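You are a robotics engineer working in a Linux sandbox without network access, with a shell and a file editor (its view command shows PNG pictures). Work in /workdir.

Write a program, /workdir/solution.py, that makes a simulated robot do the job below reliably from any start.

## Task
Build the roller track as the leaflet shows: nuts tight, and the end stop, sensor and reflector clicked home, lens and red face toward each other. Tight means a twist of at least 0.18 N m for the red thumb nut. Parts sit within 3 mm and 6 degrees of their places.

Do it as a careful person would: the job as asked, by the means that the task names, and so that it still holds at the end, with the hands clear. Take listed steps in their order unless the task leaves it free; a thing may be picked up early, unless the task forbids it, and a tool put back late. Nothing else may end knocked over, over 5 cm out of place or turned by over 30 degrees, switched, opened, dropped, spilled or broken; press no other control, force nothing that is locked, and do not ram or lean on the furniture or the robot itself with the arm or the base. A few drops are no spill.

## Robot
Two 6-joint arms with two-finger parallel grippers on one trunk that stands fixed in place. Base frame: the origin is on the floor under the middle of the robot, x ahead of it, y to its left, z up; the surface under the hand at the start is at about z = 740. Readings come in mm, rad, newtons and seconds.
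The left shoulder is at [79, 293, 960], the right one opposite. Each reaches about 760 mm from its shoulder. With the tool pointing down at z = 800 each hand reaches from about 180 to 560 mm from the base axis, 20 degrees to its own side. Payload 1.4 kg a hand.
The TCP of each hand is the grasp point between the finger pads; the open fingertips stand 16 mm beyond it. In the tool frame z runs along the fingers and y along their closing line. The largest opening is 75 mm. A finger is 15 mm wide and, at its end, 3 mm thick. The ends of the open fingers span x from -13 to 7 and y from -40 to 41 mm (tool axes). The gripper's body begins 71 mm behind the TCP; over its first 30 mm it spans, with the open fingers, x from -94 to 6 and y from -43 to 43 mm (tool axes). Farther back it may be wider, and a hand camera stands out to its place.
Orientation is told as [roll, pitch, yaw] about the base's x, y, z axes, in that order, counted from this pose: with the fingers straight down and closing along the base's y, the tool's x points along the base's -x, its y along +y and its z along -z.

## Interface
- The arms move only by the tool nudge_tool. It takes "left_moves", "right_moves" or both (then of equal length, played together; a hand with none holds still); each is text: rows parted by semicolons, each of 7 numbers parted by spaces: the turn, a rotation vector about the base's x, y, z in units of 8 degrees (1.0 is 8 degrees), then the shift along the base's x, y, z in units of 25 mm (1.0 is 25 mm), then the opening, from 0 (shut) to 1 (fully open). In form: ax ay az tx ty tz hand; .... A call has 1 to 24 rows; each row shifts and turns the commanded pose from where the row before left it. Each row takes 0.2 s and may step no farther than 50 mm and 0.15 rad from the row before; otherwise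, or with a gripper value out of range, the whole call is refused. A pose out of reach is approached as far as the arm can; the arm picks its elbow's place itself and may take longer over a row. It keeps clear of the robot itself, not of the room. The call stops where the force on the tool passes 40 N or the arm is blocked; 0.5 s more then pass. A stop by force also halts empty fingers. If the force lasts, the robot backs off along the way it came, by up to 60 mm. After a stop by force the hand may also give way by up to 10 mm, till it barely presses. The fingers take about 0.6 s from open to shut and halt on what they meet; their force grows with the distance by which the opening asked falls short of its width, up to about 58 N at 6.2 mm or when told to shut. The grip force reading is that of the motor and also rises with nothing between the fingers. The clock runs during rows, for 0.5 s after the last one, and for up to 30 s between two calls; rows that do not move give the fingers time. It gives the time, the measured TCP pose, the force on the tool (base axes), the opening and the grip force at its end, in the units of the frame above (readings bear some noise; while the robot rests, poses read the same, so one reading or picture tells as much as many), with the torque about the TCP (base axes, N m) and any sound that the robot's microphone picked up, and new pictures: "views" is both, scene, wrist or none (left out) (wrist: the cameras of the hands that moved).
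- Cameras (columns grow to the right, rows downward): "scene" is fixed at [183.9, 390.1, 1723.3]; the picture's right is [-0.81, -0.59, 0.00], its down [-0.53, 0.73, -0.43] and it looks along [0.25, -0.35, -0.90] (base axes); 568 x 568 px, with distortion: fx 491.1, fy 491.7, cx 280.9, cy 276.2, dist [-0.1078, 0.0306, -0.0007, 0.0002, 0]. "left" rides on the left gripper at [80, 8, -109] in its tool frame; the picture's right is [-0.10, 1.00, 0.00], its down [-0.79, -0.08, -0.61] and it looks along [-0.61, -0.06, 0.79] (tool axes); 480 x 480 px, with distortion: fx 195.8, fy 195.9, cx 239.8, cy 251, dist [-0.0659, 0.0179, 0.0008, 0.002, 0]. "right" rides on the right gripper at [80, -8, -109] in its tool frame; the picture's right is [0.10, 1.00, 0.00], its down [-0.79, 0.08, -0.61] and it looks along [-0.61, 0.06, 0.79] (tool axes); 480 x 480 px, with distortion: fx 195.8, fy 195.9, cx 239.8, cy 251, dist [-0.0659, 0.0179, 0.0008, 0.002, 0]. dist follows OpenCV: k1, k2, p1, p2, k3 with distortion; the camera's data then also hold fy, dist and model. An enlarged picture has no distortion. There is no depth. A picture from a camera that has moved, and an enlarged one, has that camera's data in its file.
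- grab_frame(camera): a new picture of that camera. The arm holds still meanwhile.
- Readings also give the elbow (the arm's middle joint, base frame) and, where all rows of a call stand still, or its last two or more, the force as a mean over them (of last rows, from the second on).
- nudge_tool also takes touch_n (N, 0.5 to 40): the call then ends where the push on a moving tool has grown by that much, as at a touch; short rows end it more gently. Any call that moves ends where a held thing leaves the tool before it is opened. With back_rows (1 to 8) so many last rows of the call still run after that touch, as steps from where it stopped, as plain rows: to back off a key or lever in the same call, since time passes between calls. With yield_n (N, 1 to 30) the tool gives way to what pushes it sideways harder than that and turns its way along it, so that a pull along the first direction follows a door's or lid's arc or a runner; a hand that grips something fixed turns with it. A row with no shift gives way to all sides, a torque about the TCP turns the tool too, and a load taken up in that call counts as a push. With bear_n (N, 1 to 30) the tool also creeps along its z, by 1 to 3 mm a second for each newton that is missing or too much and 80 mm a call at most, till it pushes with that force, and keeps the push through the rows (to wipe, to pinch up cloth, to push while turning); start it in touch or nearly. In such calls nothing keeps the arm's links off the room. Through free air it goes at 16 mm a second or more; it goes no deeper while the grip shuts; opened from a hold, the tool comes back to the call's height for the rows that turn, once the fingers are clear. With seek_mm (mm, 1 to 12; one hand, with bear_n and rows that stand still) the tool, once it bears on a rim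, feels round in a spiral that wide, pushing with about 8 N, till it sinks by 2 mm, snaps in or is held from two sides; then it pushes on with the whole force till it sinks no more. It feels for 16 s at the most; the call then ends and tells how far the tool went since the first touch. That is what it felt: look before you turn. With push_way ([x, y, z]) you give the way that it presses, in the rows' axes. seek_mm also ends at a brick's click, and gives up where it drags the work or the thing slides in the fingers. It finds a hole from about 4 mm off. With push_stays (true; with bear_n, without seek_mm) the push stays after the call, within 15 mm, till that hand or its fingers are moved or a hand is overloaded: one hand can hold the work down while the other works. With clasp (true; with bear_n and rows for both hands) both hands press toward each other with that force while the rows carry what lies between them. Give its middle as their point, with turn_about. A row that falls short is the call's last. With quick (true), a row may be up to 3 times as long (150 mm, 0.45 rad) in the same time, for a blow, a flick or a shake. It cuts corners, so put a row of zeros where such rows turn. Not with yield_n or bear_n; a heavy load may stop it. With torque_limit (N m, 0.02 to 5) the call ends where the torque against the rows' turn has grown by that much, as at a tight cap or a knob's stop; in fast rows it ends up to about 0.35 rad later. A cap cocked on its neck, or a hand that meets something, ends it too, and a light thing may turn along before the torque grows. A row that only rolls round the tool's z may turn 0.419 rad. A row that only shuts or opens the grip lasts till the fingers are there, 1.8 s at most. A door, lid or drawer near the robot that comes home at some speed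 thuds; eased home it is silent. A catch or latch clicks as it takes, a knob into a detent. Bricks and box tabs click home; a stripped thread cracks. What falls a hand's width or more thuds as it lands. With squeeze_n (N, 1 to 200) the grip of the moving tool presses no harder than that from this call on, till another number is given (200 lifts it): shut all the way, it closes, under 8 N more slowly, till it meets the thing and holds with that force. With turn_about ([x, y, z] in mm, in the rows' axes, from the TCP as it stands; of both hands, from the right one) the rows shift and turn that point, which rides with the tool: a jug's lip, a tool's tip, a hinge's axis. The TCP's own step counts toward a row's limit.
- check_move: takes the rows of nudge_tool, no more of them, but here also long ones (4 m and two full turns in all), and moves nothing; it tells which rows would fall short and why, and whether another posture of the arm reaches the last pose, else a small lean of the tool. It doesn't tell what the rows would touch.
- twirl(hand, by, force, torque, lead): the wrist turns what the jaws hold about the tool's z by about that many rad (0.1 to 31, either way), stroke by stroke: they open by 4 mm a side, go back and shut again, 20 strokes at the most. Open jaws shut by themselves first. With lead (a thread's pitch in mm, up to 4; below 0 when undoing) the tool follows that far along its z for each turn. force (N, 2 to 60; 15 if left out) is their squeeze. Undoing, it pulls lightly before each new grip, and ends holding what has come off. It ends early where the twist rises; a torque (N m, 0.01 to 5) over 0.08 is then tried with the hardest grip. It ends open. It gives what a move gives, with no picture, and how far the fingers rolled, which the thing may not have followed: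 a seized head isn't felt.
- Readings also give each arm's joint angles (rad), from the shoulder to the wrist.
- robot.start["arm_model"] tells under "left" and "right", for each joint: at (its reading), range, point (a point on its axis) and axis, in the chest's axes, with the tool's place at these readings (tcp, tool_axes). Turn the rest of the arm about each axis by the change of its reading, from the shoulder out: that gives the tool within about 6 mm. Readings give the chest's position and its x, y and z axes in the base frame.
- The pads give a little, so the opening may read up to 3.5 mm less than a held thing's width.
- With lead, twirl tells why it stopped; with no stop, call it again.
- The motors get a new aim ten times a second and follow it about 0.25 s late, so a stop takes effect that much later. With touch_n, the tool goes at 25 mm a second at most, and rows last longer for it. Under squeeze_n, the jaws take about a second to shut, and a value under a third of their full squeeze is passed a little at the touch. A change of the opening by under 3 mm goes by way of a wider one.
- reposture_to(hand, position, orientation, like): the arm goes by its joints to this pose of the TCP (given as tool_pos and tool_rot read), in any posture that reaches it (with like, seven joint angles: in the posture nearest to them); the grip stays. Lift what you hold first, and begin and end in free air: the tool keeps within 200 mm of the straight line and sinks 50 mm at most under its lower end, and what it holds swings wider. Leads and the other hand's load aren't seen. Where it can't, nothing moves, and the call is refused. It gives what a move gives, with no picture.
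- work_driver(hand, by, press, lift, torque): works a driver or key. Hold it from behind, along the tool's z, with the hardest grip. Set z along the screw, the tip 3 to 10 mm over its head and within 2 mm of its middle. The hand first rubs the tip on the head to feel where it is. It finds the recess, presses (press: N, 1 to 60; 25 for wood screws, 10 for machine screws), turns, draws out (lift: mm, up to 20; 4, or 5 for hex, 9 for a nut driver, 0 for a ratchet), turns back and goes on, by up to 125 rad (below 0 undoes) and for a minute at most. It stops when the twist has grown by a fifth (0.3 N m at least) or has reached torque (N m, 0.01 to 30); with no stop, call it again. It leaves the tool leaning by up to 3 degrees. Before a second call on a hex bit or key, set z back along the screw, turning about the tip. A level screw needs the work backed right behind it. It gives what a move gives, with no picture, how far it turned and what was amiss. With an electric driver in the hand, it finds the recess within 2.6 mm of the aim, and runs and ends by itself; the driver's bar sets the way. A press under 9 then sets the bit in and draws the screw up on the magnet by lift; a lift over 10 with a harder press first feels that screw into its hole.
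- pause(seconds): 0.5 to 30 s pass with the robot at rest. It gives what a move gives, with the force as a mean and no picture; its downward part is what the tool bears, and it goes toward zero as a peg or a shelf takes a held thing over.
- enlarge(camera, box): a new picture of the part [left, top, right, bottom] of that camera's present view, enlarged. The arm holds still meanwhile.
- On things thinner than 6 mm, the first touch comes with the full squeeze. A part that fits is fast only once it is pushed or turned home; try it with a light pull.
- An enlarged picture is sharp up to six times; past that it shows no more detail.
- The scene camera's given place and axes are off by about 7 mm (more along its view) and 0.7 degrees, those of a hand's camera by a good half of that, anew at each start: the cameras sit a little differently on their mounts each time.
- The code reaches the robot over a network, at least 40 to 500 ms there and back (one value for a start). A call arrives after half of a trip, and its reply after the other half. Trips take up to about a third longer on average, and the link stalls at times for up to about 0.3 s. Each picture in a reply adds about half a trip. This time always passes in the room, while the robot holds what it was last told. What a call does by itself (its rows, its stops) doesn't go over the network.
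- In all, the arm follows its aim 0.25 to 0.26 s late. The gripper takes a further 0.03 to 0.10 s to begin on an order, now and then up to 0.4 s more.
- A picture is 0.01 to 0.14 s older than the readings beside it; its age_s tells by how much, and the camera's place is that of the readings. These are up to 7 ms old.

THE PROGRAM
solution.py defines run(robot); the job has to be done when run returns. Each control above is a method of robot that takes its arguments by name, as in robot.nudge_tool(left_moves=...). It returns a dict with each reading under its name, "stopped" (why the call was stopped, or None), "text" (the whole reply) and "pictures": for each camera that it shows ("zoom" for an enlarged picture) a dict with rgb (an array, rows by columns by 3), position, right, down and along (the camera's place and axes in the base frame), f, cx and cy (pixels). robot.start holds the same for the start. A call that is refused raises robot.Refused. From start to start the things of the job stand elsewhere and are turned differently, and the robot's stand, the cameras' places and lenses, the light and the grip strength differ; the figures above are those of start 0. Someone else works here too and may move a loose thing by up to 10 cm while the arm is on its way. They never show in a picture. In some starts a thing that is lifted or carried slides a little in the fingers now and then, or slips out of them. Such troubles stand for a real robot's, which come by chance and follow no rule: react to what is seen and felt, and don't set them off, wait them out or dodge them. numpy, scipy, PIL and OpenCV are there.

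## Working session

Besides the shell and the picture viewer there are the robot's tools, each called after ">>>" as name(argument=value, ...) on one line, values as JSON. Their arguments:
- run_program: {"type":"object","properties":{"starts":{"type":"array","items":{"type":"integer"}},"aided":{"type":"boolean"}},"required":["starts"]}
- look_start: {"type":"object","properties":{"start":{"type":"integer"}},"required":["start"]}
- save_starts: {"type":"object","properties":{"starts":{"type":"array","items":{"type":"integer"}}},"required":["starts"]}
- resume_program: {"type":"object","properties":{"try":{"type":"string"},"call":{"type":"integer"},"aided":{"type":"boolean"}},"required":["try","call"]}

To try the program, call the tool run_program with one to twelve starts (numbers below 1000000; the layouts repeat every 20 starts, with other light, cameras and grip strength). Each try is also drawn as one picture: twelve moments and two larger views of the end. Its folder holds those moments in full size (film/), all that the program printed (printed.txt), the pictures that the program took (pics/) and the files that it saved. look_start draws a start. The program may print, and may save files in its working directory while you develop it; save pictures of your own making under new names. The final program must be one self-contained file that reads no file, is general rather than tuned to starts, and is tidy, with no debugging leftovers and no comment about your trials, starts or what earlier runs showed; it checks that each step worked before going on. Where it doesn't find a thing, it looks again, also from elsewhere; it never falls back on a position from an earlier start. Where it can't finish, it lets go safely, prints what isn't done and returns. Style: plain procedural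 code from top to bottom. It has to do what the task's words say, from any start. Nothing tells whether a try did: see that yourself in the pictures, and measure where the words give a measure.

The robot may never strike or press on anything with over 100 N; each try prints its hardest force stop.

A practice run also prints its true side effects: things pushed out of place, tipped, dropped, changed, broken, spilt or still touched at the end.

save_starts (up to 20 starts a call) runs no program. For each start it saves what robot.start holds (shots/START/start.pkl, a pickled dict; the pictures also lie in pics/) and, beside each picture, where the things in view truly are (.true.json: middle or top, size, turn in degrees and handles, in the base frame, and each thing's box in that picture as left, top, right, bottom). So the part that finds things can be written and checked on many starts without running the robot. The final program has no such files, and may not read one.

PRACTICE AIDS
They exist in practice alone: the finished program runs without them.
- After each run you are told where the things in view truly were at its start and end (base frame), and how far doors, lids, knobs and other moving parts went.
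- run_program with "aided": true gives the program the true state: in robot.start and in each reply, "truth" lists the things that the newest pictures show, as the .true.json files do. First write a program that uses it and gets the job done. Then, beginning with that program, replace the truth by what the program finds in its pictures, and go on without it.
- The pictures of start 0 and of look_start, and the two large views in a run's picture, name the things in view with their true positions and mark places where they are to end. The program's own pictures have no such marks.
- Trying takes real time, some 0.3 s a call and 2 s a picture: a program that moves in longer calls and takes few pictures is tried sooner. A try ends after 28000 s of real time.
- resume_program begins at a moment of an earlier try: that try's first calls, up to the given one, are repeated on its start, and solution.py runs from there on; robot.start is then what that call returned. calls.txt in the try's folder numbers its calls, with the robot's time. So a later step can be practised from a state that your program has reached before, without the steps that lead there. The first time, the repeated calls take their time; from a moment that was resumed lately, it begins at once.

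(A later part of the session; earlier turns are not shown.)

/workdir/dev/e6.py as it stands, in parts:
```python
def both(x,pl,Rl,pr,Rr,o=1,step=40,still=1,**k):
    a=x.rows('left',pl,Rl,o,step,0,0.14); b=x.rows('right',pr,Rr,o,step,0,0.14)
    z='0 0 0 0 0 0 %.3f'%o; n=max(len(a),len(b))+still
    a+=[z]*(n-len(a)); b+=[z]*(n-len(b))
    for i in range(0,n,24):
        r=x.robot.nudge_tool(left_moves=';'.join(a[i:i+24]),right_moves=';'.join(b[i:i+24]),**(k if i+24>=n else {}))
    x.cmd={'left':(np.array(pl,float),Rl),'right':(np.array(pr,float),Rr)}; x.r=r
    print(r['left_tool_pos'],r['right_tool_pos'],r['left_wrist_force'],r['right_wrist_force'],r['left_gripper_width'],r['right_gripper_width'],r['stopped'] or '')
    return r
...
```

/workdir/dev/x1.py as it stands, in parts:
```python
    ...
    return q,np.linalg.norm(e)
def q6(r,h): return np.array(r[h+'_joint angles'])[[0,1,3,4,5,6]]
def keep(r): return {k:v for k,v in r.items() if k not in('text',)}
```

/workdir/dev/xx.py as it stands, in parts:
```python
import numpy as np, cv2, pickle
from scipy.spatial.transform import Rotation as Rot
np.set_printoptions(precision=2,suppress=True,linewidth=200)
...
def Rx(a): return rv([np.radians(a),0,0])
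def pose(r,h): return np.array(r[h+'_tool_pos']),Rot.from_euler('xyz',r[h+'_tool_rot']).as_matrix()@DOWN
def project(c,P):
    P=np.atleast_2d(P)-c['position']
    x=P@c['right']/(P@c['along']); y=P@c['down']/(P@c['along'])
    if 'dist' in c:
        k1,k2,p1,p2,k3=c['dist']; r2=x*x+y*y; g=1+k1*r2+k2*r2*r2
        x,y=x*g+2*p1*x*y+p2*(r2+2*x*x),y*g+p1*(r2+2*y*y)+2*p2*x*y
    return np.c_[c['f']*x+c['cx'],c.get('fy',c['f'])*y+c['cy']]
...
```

```bash
mkdir -p /workdir/src; cd /workdir; cat > src/a_head.py <<'E'
"""Builds the roller track that the leaflet shows, with two soft arms and their hand cameras.

Lengths are in mm and poses are 4 x 4 matrices in the base frame.  Parts are measured by fitting
edge models to pictures; every fit also refines a model of the arms' errors.
"""
import cv2
import numpy as np
from scipy.spatial.transform import Rotation

TABLE = 740.0
HANDS = ('left', 'right')
SIDE = {'left': 1, 'right': -1}
UP = np.array([0.0, 0.0, 1.0])


# ---------------------------------------------------------------- geometry

def shift(x=0.0, y=0.0, z=0.0):
    T = np.eye(4)
    T[:3, 3] = x, y, z
    return T


def spin(axis, angle):
    T = np.eye(4)
    j, k = (axis + 1) % 3, (axis + 2) % 3
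    T[j, j] = T[k, k] = np.cos(angle)
    T[k, j] = np.sin(angle)
    T[j, k] = -T[k, j]
    return T


def rot_x(degrees):
    return spin(0, np.radians(degrees))


def rot_y(degrees):
    return spin(1, np.radians(degrees))


def rot_z(degrees):
    return spin(2, np.radians(degrees))


def inverse(T):
    out = np.eye(4)
    out[:3, :3] = T[:3, :3].T
    out[:3, 3] = -T[:3, :3].T @ T[:3, 3]
    return out


def apply(T, points):
    return np.asarray(points, float) @ T[:3, :3].T + T[:3, 3]


def nudged(T, d):
    """T shifted by d[:3] and turned about its own origin by d[3:], both in the outer axes."""
    out = np.eye(4)
    out[:3, :3] = cv2.Rodrigues(np.array(d[3:6], float))[0] @ T[:3, :3]
    out[:3, 3] = T[:3, 3] + d[:3]
    return out


def gap(A, B):
    """The d with nudged(B, d) == A."""
    return np.r_[A[:3, 3] - B[:3, 3], Rotation.from_matrix(A[:3, :3] @ B[:3, :3].T).as_rotvec()]


def unit(v):
    return v / np.maximum(np.linalg.norm(v, axis=-1, keepdims=True), 1e-9)


def yaw_of(T):
    return np.degrees(np.arctan2(T[1, 0], T[0, 0]))


def wrap(degrees, period=360.0):
    return (degrees + period / 2) % period - period / 2


def on_table(x, y, yaw=0.0):
    return shift(x, y, TABLE) @ rot_z(yaw)


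E
cat > src/b_kin.py <<'E'
# ---------------------------------------------------------------- arm kinematics

JOINT_LOW = np.array([-2.583, -1.536, 0.26, -1.536, 0.035, -2.059])
JOINT_HIGH = np.array([3.019, 2.059, 3.054, 1.536, 3.107, 2.059])
TOOL_DOWN = rot_y(180)


def chain(hand, q):
    """The tool's pose, and a point on each joint's axis with that axis."""
    s = -SIDE[hand]
    links = ((shift(60, 300 * SIDE[hand], 960), 2, s, 0), (shift(20, 0, 0), 1, 1, 0), (shift(0, 0, 264), 1, 1, 0),
             (shift(-60, 0, 245), 1, 1, 0), (shift(0, 0, 74), 0, s, np.pi / 2), (np.eye(4), 2, s, 0))
    T, points, axes = np.eye(4), [], []
    for (link, axis, sign, zero), angle in zip(links, q):
        T = T @ link @ spin(axis, sign * (angle - zero))
        points.append(T[:3, 3])
        axes.append(sign * T[:3, axis])
    return T @ shift(44, 0, 166.3), np.array(points), np.array(axes)


def forward(hand, q):
    return chain(hand, q)[0]


def jacobian(hand, q):
    T, points, axes = chain(hand, q)
    return T, np.vstack([np.cross(axes, T[:3, 3] - points).T, axes.T])


def joints_for(hand, T, seed=(0, 0.7, 1.3, 0.8, 1.57, 0)):
    """Joint angles that bring the tool to T, and how far (mm) they leave it off."""
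    q = np.array(seed, float)
    weight = np.array([1, 1, 1, 200, 200, 200.0])
    for _ in range(60):
        now, J = jacobian(hand, q)
        error, J = gap(T, now) * weight, J * weight[:, None]
        if np.linalg.norm(error) < 0.01:
            break
        step = np.linalg.solve(J.T @ J + 25 * np.eye(6), J.T @ error)
        moved = np.clip(q + step * min(1, 0.3 / np.abs(step).max()), JOINT_LOW, JOINT_HIGH)
        if np.abs(moved - q).max() < 1e-5:
            break
        q = moved
    return q, np.linalg.norm(error)


E
cat > src/c_models.py <<'E'
# ---------------------------------------------------------------- models of the things

NOTHING, GREEN, GREY, BLACK, BLUE, YELLOW, RED, ORANGE, WOOD, HAND = range(10)


def new_model():
    return {'solids': [], 'points': np.zeros((0, 3)), 'tangents': np.zeros((0, 3)), 'tubes': []}


def add_line(model, a, b, margin=0.7):
    a, b = np.array(a, float), np.array(b, float)
    length = np.linalg.norm(b - a)
    along = np.linspace(margin, length - margin, max(int(length - 2 * margin) + 1, 1))
    model['points'] = np.vstack([model['points'], a + along[:, None] * (b - a) / length])
    model['tangents'] = np.vstack([model['tangents'], np.tile((b - a) / length, (len(along), 1))])


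def add_ring(model, centre, axis, radius):
    u = unit(np.cross(axis, [0.3, 0.5, 0.8]))
    v = np.cross(axis, u)
    angle = np.linspace(0, 2 * np.pi, int(max(24, 6 * radius)), endpoint=False)[:, None]
    model['points'] = np.vstack([model['points'], centre + radius * (np.cos(angle) * u + np.sin(angle) * v)])
    model['tangents'] = np.vstack([model['tangents'], np.cos(angle) * v - np.sin(angle) * u])


def add_hull(model, corners, colour, side_colour=None):
    corners = np.array(corners, float)
    planes = np.unique(np.round(ConvexHull(corners).equations, 5), axis=0)
    colours = np.where(np.abs(planes[:, 2]) < 0.5, side_colour or colour, colour)
    centre = corners.mean(0)
    model['solids'].append({'planes': planes, 'colours': colours, 'centre': centre, 'corners': corners,
                            'reach': np.linalg.norm(corners - centre, axis=1).max()})


def add_box(model, xs, ys, zs, colour, edges='all', side_colour=None):
    add_hull(model, [(x, y, z) for x in xs for y in ys for z in zs], colour, side_colour)
    ring = [(xs[0], ys[0]), (xs[1], ys[0]), (xs[1], ys[1]), (xs[0], ys[1])]
    for a, b in zip(ring, ring[1:] + ring[:1]):
        if edges:
            add_line(model, (*a, zs[1]), (*b, zs[1]))
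        if edges == 'all':
            add_line(model, (*a, zs[0]), (*b, zs[0]))
            add_line(model, (*a, zs[0]), (*a, zs[1]))


def add_tube(model, a, b, radius, colour, rings=(0, 1), sides=True):
    a, b = np.array(a, float), np.array(b, float)
    axis, half = unit(b - a), np.linalg.norm(b - a) / 2
    model['solids'].append({'axis': axis, 'half': half, 'radius': radius, 'colour': colour, 'centre': (a + b) / 2,
                            'reach': np.hypot(half, radius)})
    for end in rings:
        add_ring(model, (a, b)[end], axis, radius)
    if sides:
        model['tubes'].append((a, b, radius))


def both(half, middle=0.0):
    return middle - half, middle + half


E
cat > src/d_vision.py <<'E'
# ---------------------------------------------------------------- pictures

def ramp(x, low, high):
    return np.clip((x - low) / (high - low), 0, 1)


def log_colours(rgb):
    """Greenness, warmth and brightness of each pixel."""
    r, g, b = np.moveaxis(np.log(rgb.astype(np.float32) + 5), -1, 0)
    return g - (r + b) / 2, r - b, (r + g + b) / 3


def colour_cast(picture):
    """The camera's cast, told by the green table that fills much of the picture."""
    green, warm, light = log_colours(cv2.blur(picture['rgb'], (5, 5)))
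    table = (green > 0.125) & (green < 0.45) & (np.abs(warm) < 0.5) & (light > 3.9)
    for _ in range(3):
        middle = np.median(green[table]), np.median(warm[table])
        table = (np.abs(green - middle[0]) < 0.06) & (np.abs(warm - middle[1]) < 0.1) & (light > 3.9)
    return middle[0] - 0.195, middle[1] + 0.09


def make_view(picture, cast):
    """A picture with its lens data and a soft map for each colour of the kit."""
    rgb = picture['rgb'].astype(np.float32)
    green, warm, light = log_colours(cv2.GaussianBlur(rgb, (0, 0), 0.8))
    green, warm = green - cast[0], warm - cast[1]
    maps = np.zeros((HAND + 1,) + green.shape, np.float32)
    maps[GREEN] = ramp(green, 0.06, 0.15) * ramp(warm, -0.75, -0.4) * ramp(warm, 0.6, 0.3)
    table = (maps[GREEN] > 0.9) & (light > 3.8)
    light = light - (np.percentile(light[table], 70) if table.sum() > 3000 else 4.6)
    dull = ramp(np.abs(warm), 0.6, 0.35) * ramp(green, -0.25, -0.15)
    maps[BLACK] = ramp(light, -0.45, -0.9) * dull * ramp(green, 0.22, 0.12)
    maps[GREEN] *= 1 - maps[BLACK]
    maps[BLUE] = ramp(warm, -0.35, -0.9)
    strong = ramp(warm, 0.45, 1.0)
    hue = green / np.maximum(warm, 0.3)
    maps[YELLOW] = strong * ramp(hue, 0.14, 0.26)
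    maps[RED] = ramp(warm, 0.3, 0.8) * ramp(hue, -0.08, -0.22)
    maps[ORANGE] = strong * ramp(hue, 0.26, 0.14) * ramp(hue, -0.22, -0.08) * ramp(warm, 0.7, 1.1)
    maps[WOOD] = ramp(warm, 0.12, 0.25) * ramp(warm, 1.0, 0.7) * ramp(np.abs(green - 0.03), 0.16, 0.08)
    maps[GREY] = ramp(np.abs(green), 0.15, 0.06) * ramp(np.abs(warm), 0.35, 0.2) * ramp(light, -0.9, -0.45)
    return {'rgb': rgb, 'maps': maps, 'light': light, 'f': np.array([picture['f'], picture.get('fy', picture['f'])]),
            'centre': np.array([picture['cx'], picture['cy']]), 'dist': np.array(picture.get('dist', np.zeros(5)), float),
            'size': np.array(green.shape[::-1])}


def distort(xy, dist):
    k1, k2, p1, p2, k3 = dist
    x, y = xy[..., 0], xy[..., 1]
    r2 = x * x + y * y
    gain = 1 + r2 * (k1 + r2 * (k2 + r2 * k3))
    return np.stack([x * gain + 2 * p1 * x * y + p2 * (r2 + 2 * x * x), y * gain + p1 * (r2 + 2 * y * y) + 2 * p2 * x * y], -1)


def project(view, points):
    """Pixels of points that are given in the camera's frame."""
    xy = np.clip(points[..., :2] / np.maximum(points[..., 2:], 1e-3), -3, 3)
    return distort(xy, view['dist']) * view['f'] + view['centre']


def rays(view, pixels):
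    seen = (np.asarray(pixels, float) - view['centre']) / view['f']
    xy = seen.copy()
    for _ in range(12 if view['dist'].any() else 0):
        xy = xy + 0.9 * (seen - distort(xy, view['dist']))
    return unit(np.concatenate([xy, np.ones(xy.shape[:-1] + (1,))], -1))


def inside(view, pixels, margin=3):
    return np.all((pixels > margin) & (pixels < view['size'] - 1 - margin), axis=-1)


def lookup(image, pixels):
    pixels = pixels.astype(np.float32)
    return cv2.remap(image, pixels[..., 0], pixels[..., 1], cv2.INTER_LINEAR, borderMode=cv2.BORDER_REPLICATE)


def cast_rays(directions, bodies):
    """What rays from the camera hit first: distance, colour, surface normal and body number.

    bodies are pairs of a model and its pose in the camera's frame."""
    count = len(directions)
    depth, colour = np.full(count, 1e6), np.zeros(count, int)
    normal, owner = np.zeros((count, 3)), np.full(count, -1)
    for number, (model, T) in enumerate(bodies):
        origin, local = inverse(T)[:3, 3], directions @ T[:3, :3]
        for solid in model['solids']:
            to_centre = solid['centre'] - origin
            along = local @ to_centre
            near = np.nonzero((to_centre @ to_centre - along ** 2 < solid['reach'] ** 2) & (along > -solid['reach']))[0]
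            if not len(near):
                continue
            d = local[near]
            if 'planes' in solid:
                n, offset = solid['planes'][:, :3], solid['planes'][:, 3]
                slope = d @ n.T
                t = -(n @ origin + offset) / np.where(np.abs(slope) < 1e-9, 1e-9, slope)
                entries = np.where(slope < 0, t, -1e9)
                face = entries.argmax(1)
                enter, leave = entries.max(1), np.where(slope >= 0, t, 1e9).min(1)
                faces, shades = n[face], solid['colours'][face]
            else:
                axis = solid['axis']
                slope, height = d @ axis, to_centre @ axis
                slope = np.where(np.abs(slope) < 1e-9, 1e-9, slope)
                flat, centre = d - slope[:, None] * axis, to_centre - height * axis
                a, b = np.maximum((flat ** 2).sum(1), 1e-12), flat @ centre
                root = b * b - a * (centre @ centre - solid['radius'] ** 2)
                width = np.sqrt(np.maximum(root, 0)) / a
                cap, wall = height / slope - solid['half'] / np.abs(slope), b / a - width
                enter = np.maximum(cap, wall)
                leave = np.where(root > 0, np.minimum(height / slope + solid['half'] / np.abs(slope), b / a + width), -1)
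                faces = np.where((cap > wall)[:, None], -np.sign(slope)[:, None] * axis, unit(flat * wall[:, None] - centre))
                shades = np.full(len(d), solid['colour'])
            hit = (enter < leave) & (enter > 0) & (enter < depth[near])
            rows = near[hit]
            depth[rows], colour[rows], owner[rows] = enter[hit], shades[hit], number
            normal[rows] = faces[hit] @ T[:3, :3].T
    return depth, colour, normal, owner


def edge_samples(view, model, T, others, spacing=4.0):
    """Points on those edges of the model that the camera sees, with the colour on either side."""
    points, tangents = [model['points']], [model['tangents']]
    eye = inverse(T)[:3, 3]
    for a, b, radius in model['tubes']:
        axis, length = unit(b - a), np.linalg.norm(b - a)
        out = eye - a - ((eye - a) @ axis) * axis
        lean = radius / max(np.linalg.norm(out), radius)
        along = np.arange(0.7, length - 0.5)[:, None]
        for sign in (1, -1):
            points.append(a + along * axis + radius * (lean * unit(out) + sign * np.sqrt(1 - lean ** 2) * np.cross(axis, unit(out))))
            tangents.append(np.tile(axis, (len(along), 1)))
    points, tangents = np.vstack(points), np.vstack(tangents)
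    seen = apply(T, points)
    pixels = project(view, seen)
    step = project(view, apply(T, points + 0.1 * tangents)) - pixels
    length = np.where((seen[:, 2] > 10) & inside(view, pixels, 5), 10 * np.linalg.norm(step, axis=1), 0)
    keep = np.nonzero(np.diff(np.floor(np.cumsum(np.minimum(length, spacing)) / spacing), prepend=0) > 0)[0]
    points, tangents, seen, pixels = points[keep], tangents[keep], seen[keep], pixels[keep]
    across = unit(step[keep])[:, ::-1] * [-1, 1]
    probes = pixels + np.array([-2.5, -0.3, 0.3, 2.5])[:, None, None] * across
    depth, colour, normal, owner = cast_rays(rays(view, probes).reshape(-1, 2 + 1), [(model, T)] + others)
    depth, colour, owner = (a.reshape(4, -1) for a in (depth, colour, owner))
    normal = normal.reshape(4, -1, 3)
    distance = np.linalg.norm(seen, axis=1)
    slack = 1.5 + 4 * distance / view['f'][0]
    clear = (depth[1:3].min(0) > distance - slack) & (depth[1:3].max(0) > distance - 0.5 * slack) & (owner[1:3] == 0).any(0)
    clear &= (colour[0] == colour[1]) & (colour[2] == colour[3]) & (colour != HAND).all(0)
    flat = ((normal[0] * normal[1]).sum(1) > 0.5) & ((normal[2] * normal[3]).sum(1) > 0.5)
    crease = flat & (((normal[1] * normal[2]).sum(1) < 0.8) | (np.abs(depth[1] - depth[2]) > 2 * slack))
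    good = clear & ((colour[1] != colour[2]) | (crease & (colour[1] != GREEN) & (colour[1] != BLACK)))
    return points[good], tangents[good], across[good], colour[1][good], colour[2][good]


def colour_steps(view, places, before, after):
    """How much each place has of the colour before an edge rather than the colour after it."""
    value = np.zeros(places.shape[:2], np.float32)
    for colours, sign in ((before, 1), (after, -1)):
        for colour in np.unique(colours):
            rows = colours == colour
            value[rows] += sign * lookup(view['maps'][colour], places[rows])
    return value


def find_edges(view, pixels, across, before, after, reach):
    """For each sample the offset (pixels) to the matching edge of the picture, and a weight."""
    span = int(reach) + 5
    offsets = np.arange(-span, span + 0.1, 0.5)
    places = pixels[:, None] + offsets[None, :, None] * across[:, None]
    sideways = 1.2 * across[:, None, ::-1] * [1, -1]
    profile = sum(lookup(view['rgb'], places + k * sideways) for k in (-1, 0, 1)) / 3
    value = colour_steps(view, places, before, after)
    step = sum(np.roll(value, k, 1) - np.roll(value, -k, 1) for k in (2, 4, 6)) / 3
    contrast = np.linalg.norm(np.roll(profile, -3, 1) - np.roll(profile, 3, 1), axis=2)
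    same = before == after
    step = np.minimum(step, 1.2) * ramp(contrast, 3, 15) + 0.15 * ramp(contrast, 0, 150) * (step > 0.3)
    step[same] = 0.6 * contrast[same] / (contrast[same] + 12) if reach <= 3 else 0
    step = np.where(np.abs(offsets) <= reach, step * (1 - 0.35 * (offsets / reach) ** 2), 0)
    best, rows = step.argmax(1), np.arange(len(pixels))
    strength = step[rows, best]
    for _ in range(2):
        window = np.clip(best[:, None] + np.arange(-5, 6), 0, len(offsets) - 1)
        local = profile[rows[:, None], window]
        slope = (np.diff(local, axis=1) * unit(local[:, -1] - local[:, 0])[:, None]).sum(2)
        slope = np.maximum(slope - 0.3 * slope.max(1, keepdims=True), 0) + 1e-6
        found = offsets[best] + (slope * np.arange(-2.25, 2.3, 0.5)).sum(1) / slope.sum(1)
        best = np.clip(np.round((found + span) * 2).astype(int), 0, len(offsets) - 1)
    return found, ramp(strength, 0.2, 0.6) * np.where(same, 0.5, 1) * inside(view, pixels + found[:, None] * across)


def edge_rows(view, T, points, tangents):
    """Pixels and normals of edge samples, and how a nudge of the body moves each along its normal."""
    seen = apply(T, points)
    pixels = project(view, seen)
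    slopes = np.stack([project(view, seen + 0.01 * axis) - pixels for axis in np.eye(3)], -1) / 0.01
    across = unit(np.einsum('nij,nj->ni', slopes, tangents @ T[:3, :3].T))[:, ::-1] * [-1, 1]
    linear = np.einsum('ni,nij->nj', across, slopes)
    return pixels, across, np.hstack([linear, np.cross(seen - T[:3, 3], linear)])


def best_slide(view, pixels, across, before, after, reach):
    """The shift in the picture that best lays the model's outline on the colours."""
    rows = np.nonzero(before != after)[0]
    rows = rows[::max(1, len(rows) // 150)]
    stride = max(1.5, reach / 16)
    grid = np.mgrid[-16:17, -16:17].reshape(2, -1).T * stride
    grid = grid[np.linalg.norm(grid, axis=1) <= reach]
    score = 0
    for sign in (-1, 1):
        places = (pixels[rows] + sign * (1.5 + stride) * across[rows])[:, None] + grid
        score = score - sign * (colour_steps(view, places, before[rows], after[rows]) * inside(view, places, 0)).mean(0)
    return grid[np.argmax(score * (1 - 0.3 * (grid ** 2).sum(1) / reach ** 2))]


def fit_model(view, model, guess, spread, others):
    """Fits a model's pose in the camera's frame, from a guess with the covariance spread.

    Returns the pose, the information that the picture alone gives about it, the share of the
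    outline that was found, and the number of samples on that outline."""
    T, prior = guess, np.linalg.inv(spread)
    failed = guess, np.zeros((6, 6)), 0.0, 0
    points, tangents, across, before, after = edge_samples(view, model, T, others)
    if (before != after).sum() < 8:
        return failed
    pixels, across, J = edge_rows(view, T, points, tangents)
    doubt = 2.5 * np.sqrt(np.mean(np.einsum('ni,ij,nj->n', J, spread, J)))
    if doubt > 5:
        slide = best_slide(view, pixels, across, before, after, min(1.3 * doubt, 130))
        weight = 20 / len(J) / max(1.5, doubt / 12) ** 2
        T = nudged(T, np.linalg.solve(weight * J.T @ J + prior, weight * J.T @ (across @ slide)))
    reaches = [r for r in (24, 16, 11, 8) if r < 0.6 * doubt] + [6, 4, 3, 2.5, 2]
    for reach in reaches:
        if reach not in (4, 2.5):
            points, tangents, across, before, after = edge_samples(view, model, T, others)
        if (before != after).sum() < 8:
            return failed
        pixels, across, J = edge_rows(view, T, points, tangents)
        found, weight = find_edges(view, pixels, across, before, after, reach)
        noise = max(0.35, reach / 6)
        base = weight * min(0.5, 60 / max(weight.sum(), 1)) / noise ** 2
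        d = np.zeros(6)
        for width in (3, 2, 1.5, 1, 1):
            w = base / (1 + ((found - J @ d) / (1.5 * noise * width)) ** 2) ** 2
            H = (J * w[:, None]).T @ J
            d = np.linalg.solve(H + prior, J.T @ (w * found) + prior @ gap(guess, T))
        T = nudged(T, d)
    outline = before != after
    matched = (weight > 0.3) & (np.abs(found - J @ d) < 1.2)
    return T, H, matched[outline].mean(), int(outline.sum())


E
sed -i 's/^from scipy.spatial.transform import Rotation/from scipy.spatial import ConvexHull\nfrom scipy.spatial.transform import Rotation/; s/2 + 1/3/' src/a_head.py src/d_vision.py
cat > dev/vl.py <<'E'
import glob,pickle,sys,os
_src=''.join(open(f).read() for f in sorted(glob.glob('/workdir/src/[a-z]_*.py')))
exec(compile(_src,'src','exec'))
np.set_printoptions(precision=2,suppress=True,linewidth=200)
def told(p):
    T=np.eye(4); T[:3,:3]=Rotation.from_matrix(np.c_[p['right'],p['down'],p['along']]).as_matrix(); T[:3,3]=p['position']; return T
def readpose(r,h):
    T=np.eye(4); T[:3,:3]=Rotation.from_euler('xyz',r[h+'_tool_rot']).as_matrix()@TOOL_DOWN[:3,:3]; T[:3,3]=r[h+'_tool_pos']; return T
def readq(r,h): return joints_for(h,readpose(r,h),np.array(r[h+'_joint angles'])[[0,1,3,4,5,6]])[0]
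def overlay(view,bodies,others=[],scale=2,img=None,allpts=False):
    im=cv2.resize(view['rgb'].astype(np.uint8)[...,::-1],None,fx=scale,fy=scale,interpolation=cv2.INTER_CUBIC) if img is None else img
    for i,(m,T) in enumerate(bodies):
        if allpts:
            px=project(view,apply(T,m['points'])); col=[(255,0,255)]*len(px)
        else:
            pts,tan,ac,b,a=edge_samples(view,m,T,[x for j,x in enumerate(bodies) if j!=i]+others)
            if not len(pts): continue
            px,ac,J=edge_rows(view,T,pts,tan); f,w=find_edges(view,px,ac,b,a,2)
            col=[(0,255,0) if (ww>0.3 and abs(ff)<.6) else (0,255,255) if ww>0.3 and abs(ff)<1.2 else (255,0,255) if aa!=bb else (255,200,100) for ff,ww,aa,bb in zip(f,w,a,b)]
        for p,c in zip(px,col):
            x,y=np.round((p+.5)*scale-.5).astype(int)
            if 0<=x<im.shape[1] and 0<=y<im.shape[0]: im[y:y+2,x:x+2]=c
    return im
def tile(ims,cols,path):
    h,w=ims[0].shape[:2]; ims=[cv2.resize(i,(w,h)) for i in ims]; ims+= [np.zeros_like(ims[0])]*(-len(ims)%cols)
    cv2.imwrite(path,np.vstack([np.hstack(ims[i:i+cols]) for i in range(0,len(ims),cols)]))
E
cat > dev/m1.py <<'E'
from vl import *
import json
from scipy.optimize import least_squares
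# correct the scene camera of run 002 with known things, then read sizes from its enlargements
def cam(n): return json.load(open(f'/workdir/runs/002_start3/pics/{n:03d}_zoom.json'))
def pj(c,T,P):
    X=apply(inverse(T),P); return X[:2]/X[2]*c['f']+[c['cx'],c['cy']]
T0=told(cam(8))
obs=[(10,(1286-1136,51),(549,-430,755)),(10,(1224-1136,317),(543,-221,755)),(10,(1591-1136,299),(405,-258,755)),(10,(1523-1136,536),(417,-99,755)),
 (10,(1432-1136,101),(475,-305,806)),(12,(771-568+150,0),None)]
obs=obs[:-1]+[(13,((1427+1238)/2-1136,0),None)][:0]
rails=[((732,413),-91,(1427-1136,622-568),(1238-1136,1007-568)),((620,411),-80,(1578-1136,642-568),(1519-1136,1043-568))]
def res(x):
    T=nudged(T0,x[:6]*[1,1,1,.01,.01,.01]); r=[pj(cam(n),T,np.array(P,float))-u for n,u,P in obs]
    for (c,y,a,b),dy in zip(rails,x[7:9]):
        M=on_table(*c,y+dy); r+=[pj(cam(13),T,apply(M,[x[6],0,34]))-a,pj(cam(13),T,apply(M,[-x[6],0,34]))-b]
    return np.r_[np.concatenate(r),x[:3]/7,x[3:6],x[7:9]*3]
s=least_squares(res,np.r_[np.zeros(6),126,0,0]); print(s.x,s.fun)
T=nudged(T0,s.x[:6]*[1,1,1,.01,.01,.01])
def ray(n,u,v,z=None,y=None):
    c=cam(n); d=T[:3,:3]@[(u-c['cx'])/c['f'],(v-c['cy'])/c['f'],1]; p=T[:3,3]
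    return (p+d*((z-p[2])/d[2] if z else (y-p[1])/d[1])).round(1)
for n,u,v in [('c1',183,87),('c2',514,121),('c3',430,511),('c4',23,461),('s1',235,134),('s2',432,154),('s3',358,439),('s4',129,412),('lab',437,278),('lab',467,281),('lab',435,426),('lab',403,423),('arrow',451,286),('arrow',436,309),('arrow',455,311)]: print(n,ray(8,u,v,750))
for n,u,v in [('slot',819,139),('slot',965,151),('slot',959,180),('slot',811,167),('sockN',1069,308),('sockN',1123,311),('sockN',1116,341),('sockN',1060,337),('sockF',631,259),('sockF',621,286)]: print(n,ray(9,u-568,v,762))
print('sock bottom',ray(9,1114-568,372,750),ray(9,957-568,201,750))
for n,u,v in [('h',1350,194),('h',1518,208),('h',1471,478),('h',1283,459)]: print(n,ray(10,u-1136,v,746))
for n,u,v in [('hs',1356,199),('hs',1505,212),('hs',1500,236),('hs',1347,225),('r',1358,395),('r',1417,398),('r',1412,424),('r',1352,420),('m',1437,305),('m',1431,328)]: print(n,ray(10,u-1136,v,754))
for n,u,v in [('rt',1387,227),('rt',1410,228),('rt',1403,262),('rt',1380,261)]: print(n,ray(10,u-1136,v,826))
print('refl',ray(10,1374-1136,328,y=-163),ray(10,1403-1136,330,y=-163),ray(10,1371-1136,418,y=-169),ray(10,1402-1136,420,y=-169))
for n,u,v in [('st',260,744),('st',311,756),('st',274,786),('st',219,770),('tri',292,755),('tri',261,751),('tri',248,777)]: print(n,ray(11,u,v-568,818))
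for n,u,v in [('sb',263,993),('sb',294,1002),('sb',313,986)]: print(n,ray(11,u,v-568,740))
print('head bottom',ray(11,281,870-568,y=-232))
for u,v in [(1401,663),(1409,653),(1381,702),(1387,693),(1283,892),(1256,947),(1248,958),(1223,1036)]: print('notch',apply(inverse(on_table(732,413,-91)),ray(13,u-1136,v-568,774)))
E
cd dev; python3 m1.py
```

```text
[ -4.33  -2.     5.4    1.07   1.23  -1.38 124.78   0.41   0.01] [-0.83 -0.7   1.06 -0.84 -0.14 -0.95  0.3  -0.4  -0.05  2.76  0.15  0.75 -0.71  0.44  0.06 -0.42  0.02 -0.6  -0.62 -0.29  0.77  1.07  1.23 -1.38  1.24  0.03]
c1 [ 692.5 -100.6  750. ]
c2 [ 477.3 -100.2  750. ]
c3 [477.9 238.7 750. ]
c4 [692.3 238.8 750. ]
s1 [648.1 -56.9 750. ]
s2 [523.2 -57.4 750. ]
s3 [523.3 194.1 750. ]
s4 [647.7 194.5 750. ]
lab [502.1  58.5 750. ]
lab [484.7  58.2 750. ]
lab [484.7 177.8 750. ]
lab [501.9 178.4 750. ]
arrow [493.1  64.1 750. ]
arrow [498.6  85.2 750. ]
arrow [487.7  85.  750. ]
slot [614.5 -95.9 762. ]
slot [556.2 -97.7 762. ]
slot [555.2 -78.3 762. ]
slot [613.7 -76.9 762. ]
sockN [501.2  -6.1 762. ]
sockN [481.2  -7.7 762. ]
sockN [481.4  10.3 762. ]
sockN [502.   11.4 762. ]
sockF [668.5  -7.7 762. ]
sockF [668.1   9.  762. ]
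sock bottom [481.3  13.6 750. ] [556.5 -80.8 750. ]
h [ 508.4 -333.4  746. ]
h [ 439.7 -334.4  746. ]
h [ 439.6 -143.6  746. ]
h [ 509.4 -143.7  746. ]
hs [ 504.2 -316.6  754. ]
hs [ 443.9 -317.   754. ]
hs [ 444.2 -298.6  754. ]
hs [ 505.3 -296.3  754. ]
r [ 486.1 -178.1  754. ]
r [ 464.1 -179.9  754. ]
r [ 464.  -162.7  754. ]
r [ 486.2 -161.4  754. ]
m [ 463.5 -244.4  754. ]
m [ 464.  -227.9  754. ]
rt [ 478.6 -179.2  826. ]
rt [ 470.4 -179.9  826. ]
rt [ 470.3 -156.9  826. ]
rt [ 478.4 -156.2  826. ]
refl [ 480.  -163.   793.6] [ 469.4 -163.   793.9] [ 479.9 -169.   750.5] [ 468.3 -169.   751. ]
st [ 775.4 -255.3  818. ]
st [ 758.2 -251.   818. ]
st [ 764.4 -231.6  818. ]
st [ 783.2 -238.   818. ]
tri [ 764.  -250.5  818. ]
tri [ 773.9 -251.3  818. ]
tri [ 773.5 -235.5  818. ]
sb [ 778.1 -239.6  740. ]
sb [ 767.2 -236.3  740. ]
sb [ 763.8 -246.3  740. ]
head bottom [ 765.3 -232.   789.3]
notch [92.84  4.12 34.  ]
notch [100.87   2.46  34.  ]
notch [63.84  4.21 34.  ]
notch [70.55  3.43 34.  ]
notch [-61.1    5.03  34.  ]
notch [-92.79   4.58  34.  ]
notch [-99.11   5.67  34.  ]
notch [-139.7    -0.94   34.  ]
```

```bash
cd /workdir/dev; cat > m2.py <<'E'
from vl import *
def mount(h):
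    s=SIDE[h]; T=np.eye(4); a=np.radians(37.55); 
    T[:3,:3]=Rotation.from_matrix(np.c_[[-0.0995*s,0.995,0],[-0.788,-0.0788*s,-0.611],[-0.609,-0.0609*s,0.791]]).as_matrix(); T[:3,3]=80,8*s,-110.3; return T
if __name__=='__main__':
    ims=[]
    L=pickle.load(open('../runs/007_start3/log.pkl','rb'))
    zs=[r for r in L if 'zoom' in r['pictures']]
    for r,k in ((zs[6],'zoom'),(zs[6],'left')):
        h='left'; p=r['pictures'][k]; v=make_view(p,(0,0.1)); v['rgb']=255*(v['rgb']/255)**0.55
        im=cv2.resize(v['rgb'].astype(np.uint8)[...,::-1],None,fx=2,fy=2,interpolation=cv2.INTER_CUBIC)
        M=inverse(mount(h))
        for y in (-37.5,37.5):
            for x in (7,-13):
                for z in (16,0,-20,-40,-71):
                    u=project(v,apply(M,[[x,y,z]]))[0]*2; cv2.circle(im,tuple(int(a) for a in u),2,(0,0,255) if x==7 else (0,255,255),-1)
        ims.append(im)
    tile(ims,2,'../tmp/a.png')
    # mean finger outline over starts
    for h in HANDS:
        acc=0
        for s in range(10):
            p=pickle.load(open(f'../runs/006_start{s}/log.pkl','rb'))[1]['pictures'][h]
            v=make_view(p,colour_cast(p)); acc=acc+(v['maps'][BLACK]>0.3)/10
        M=mount(h)
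        for row in (228,232,236,240,250,260,280,300,320,340):
            m=acc[row]>0.5; e=np.nonzero(np.diff(m.astype(int)))[0]+.5
            d=rays(v,np.c_[e,np.full(len(e),row)])@M[:3,:3].T; P=M[:3,3]+d*((7-80)/d[:,:1])
            print(h,row,P[:,1:].round(1).tolist())
E
python3 m2.py
```

```text
left 228 [[36.6, 6.0], [39.3, 5.6]]
left 232 [[35.5, 1.0], [40.1, 0.3]]
left 236 [[-36.4, 7.1], [-35.6, 7.0], [34.6, -3.7], [40.8, -4.6]]
left 240 [[-37.5, 2.2], [-32.3, 1.4], [34.2, -8.3], [41.5, -9.3]]
left 250 [[-39.0, -9.1], [-28.7, -10.5], [32.7, -18.5], [44.6, -20.0]]
left 260 [[-41.7, -18.9], [-26.7, -20.7], [31.3, -27.5], [47.8, -29.4]]
left 280 [[-49.3, -35.3], [-23.6, -37.5], [30.0, -42.6], [54.5, -45.2]]
left 300 [[-54.6, -48.8], [-21.2, -50.9], [28.5, -54.8], [58.3, -57.6]]
left 320 [[-56.5, -60.3], [-18.7, -62.0], [26.1, -64.8], [58.4, -67.6]]
left 340 [[-31.5, -70.7], [-17.5, -71.1], [4.8, -72.1], [53.9, -75.5]]
right 228 [[-42.5, 5.2], [-41.1, 5.4], [-39.1, 5.7], [-37.1, 6.0]]
right 232 [[-43.2, -0.1], [-36.1, 1.0]]
right 236 [[-44.5, -5.1], [-35.7, -3.8], [35.8, 7.0], [37.3, 7.2]]
right 240 [[-45.1, -9.8], [-34.7, -8.3], [31.8, 1.3], [39.9, 2.5]]
right 250 [[-48.5, -20.5], [-33.1, -18.5], [29.5, -10.4], [42.0, -8.8]]
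right 260 [[-52.6, -30.0], [-31.7, -27.5], [26.9, -20.6], [44.4, -18.6]]
right 280 [[-58.9, -45.8], [-30.4, -42.7], [24.3, -37.4], [51.1, -35.0]]
right 300 [[-60.3, -58.0], [-28.9, -54.9], [21.8, -50.8], [56.7, -48.5]]
right 320 [[-59.1, -67.8], [-25.2, -64.9], [19.7, -61.8], [59.3, -60.0]]
right 340 [[-51.7, -75.6], [-51.4, -75.5], [-50.3, -75.4], [-4.4, -72.1], [18.0, -71.0], [34.1, -70.4]]
```

View /workdir/tmp/a.png

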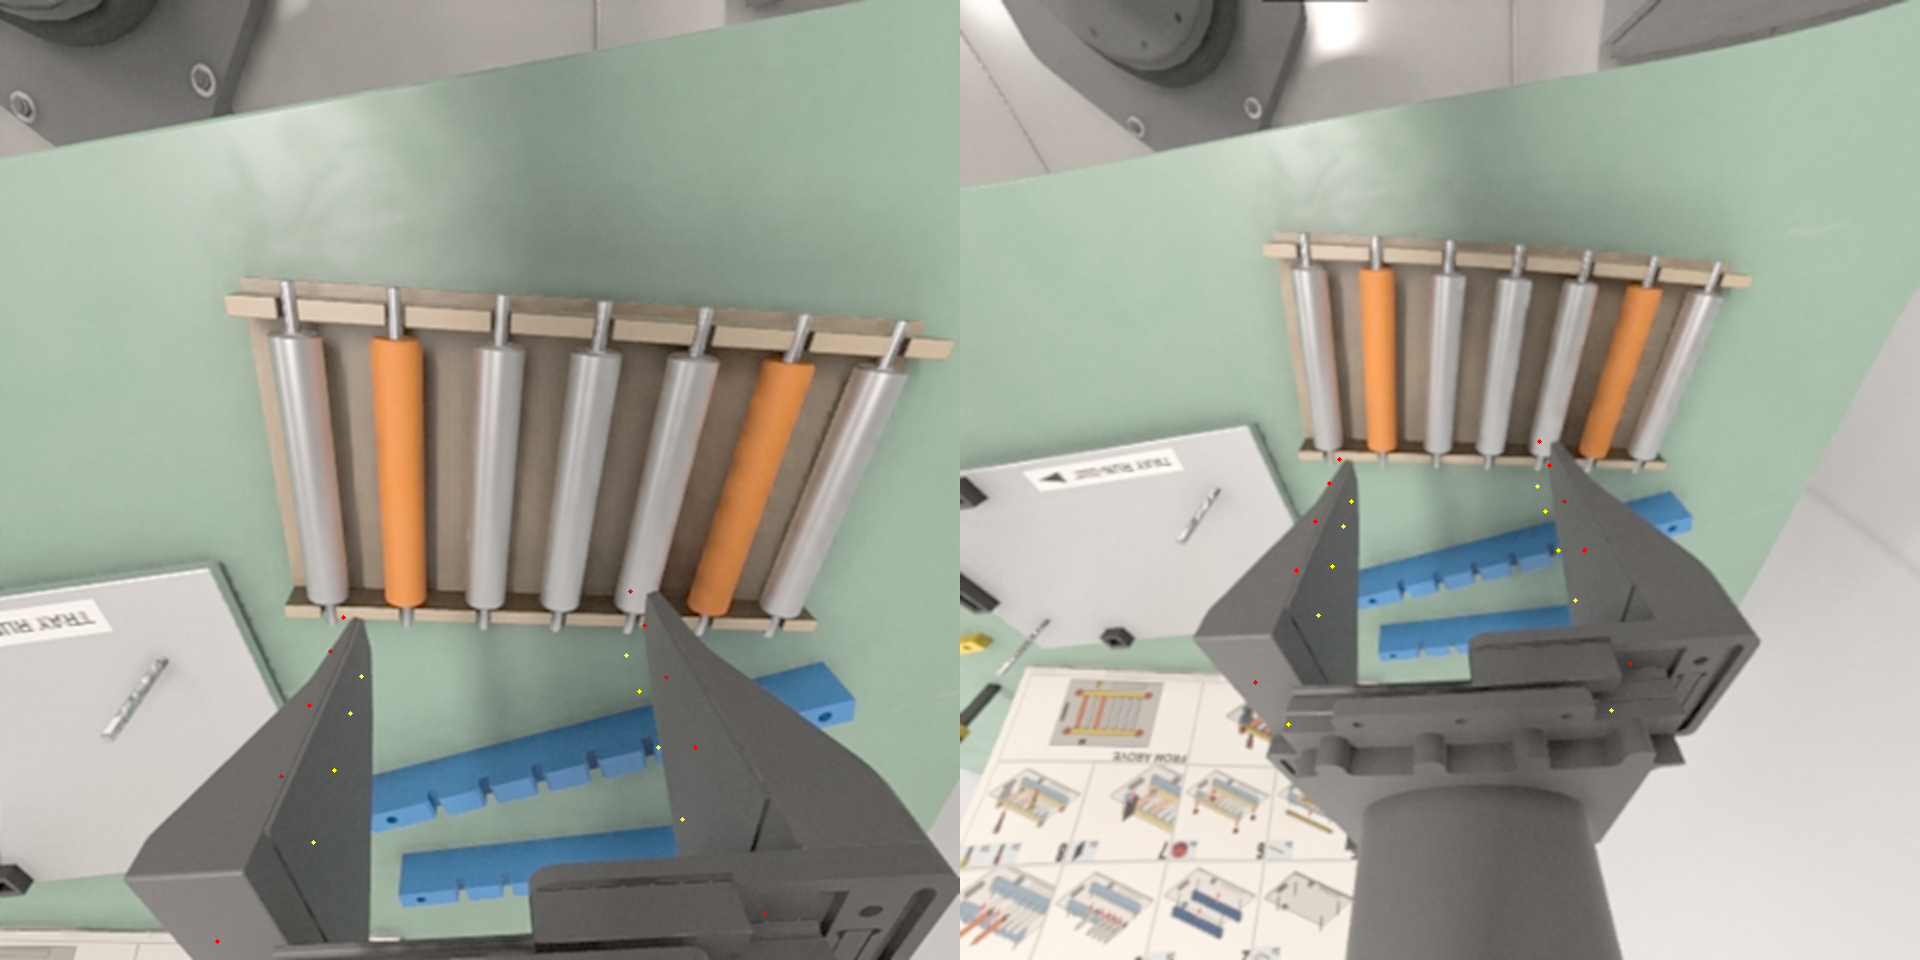

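```bash
cd /workdir; ls; ls dev src runs
```

```text
dev
pics
runs
shots
solution.py
src
start0
tmp
dev:
e1.py
e2.py
e3.py
e4.py
e5.py
e6.py
kin0.py
m1.py
m2.py
mont.py
vl.py
x0.py
x1.py
xx.py

runs:
002_start3
003_start3
004_start3
005_start3
006_start0
006_start1
006_start2
006_start3
006_start4
006_start5
006_start6
006_start7
006_start8
006_start9
007_start0
007_start3
007_start7
008_start3

src:
a_head.py
b_kin.py
c_models.py
d_vision.py
```

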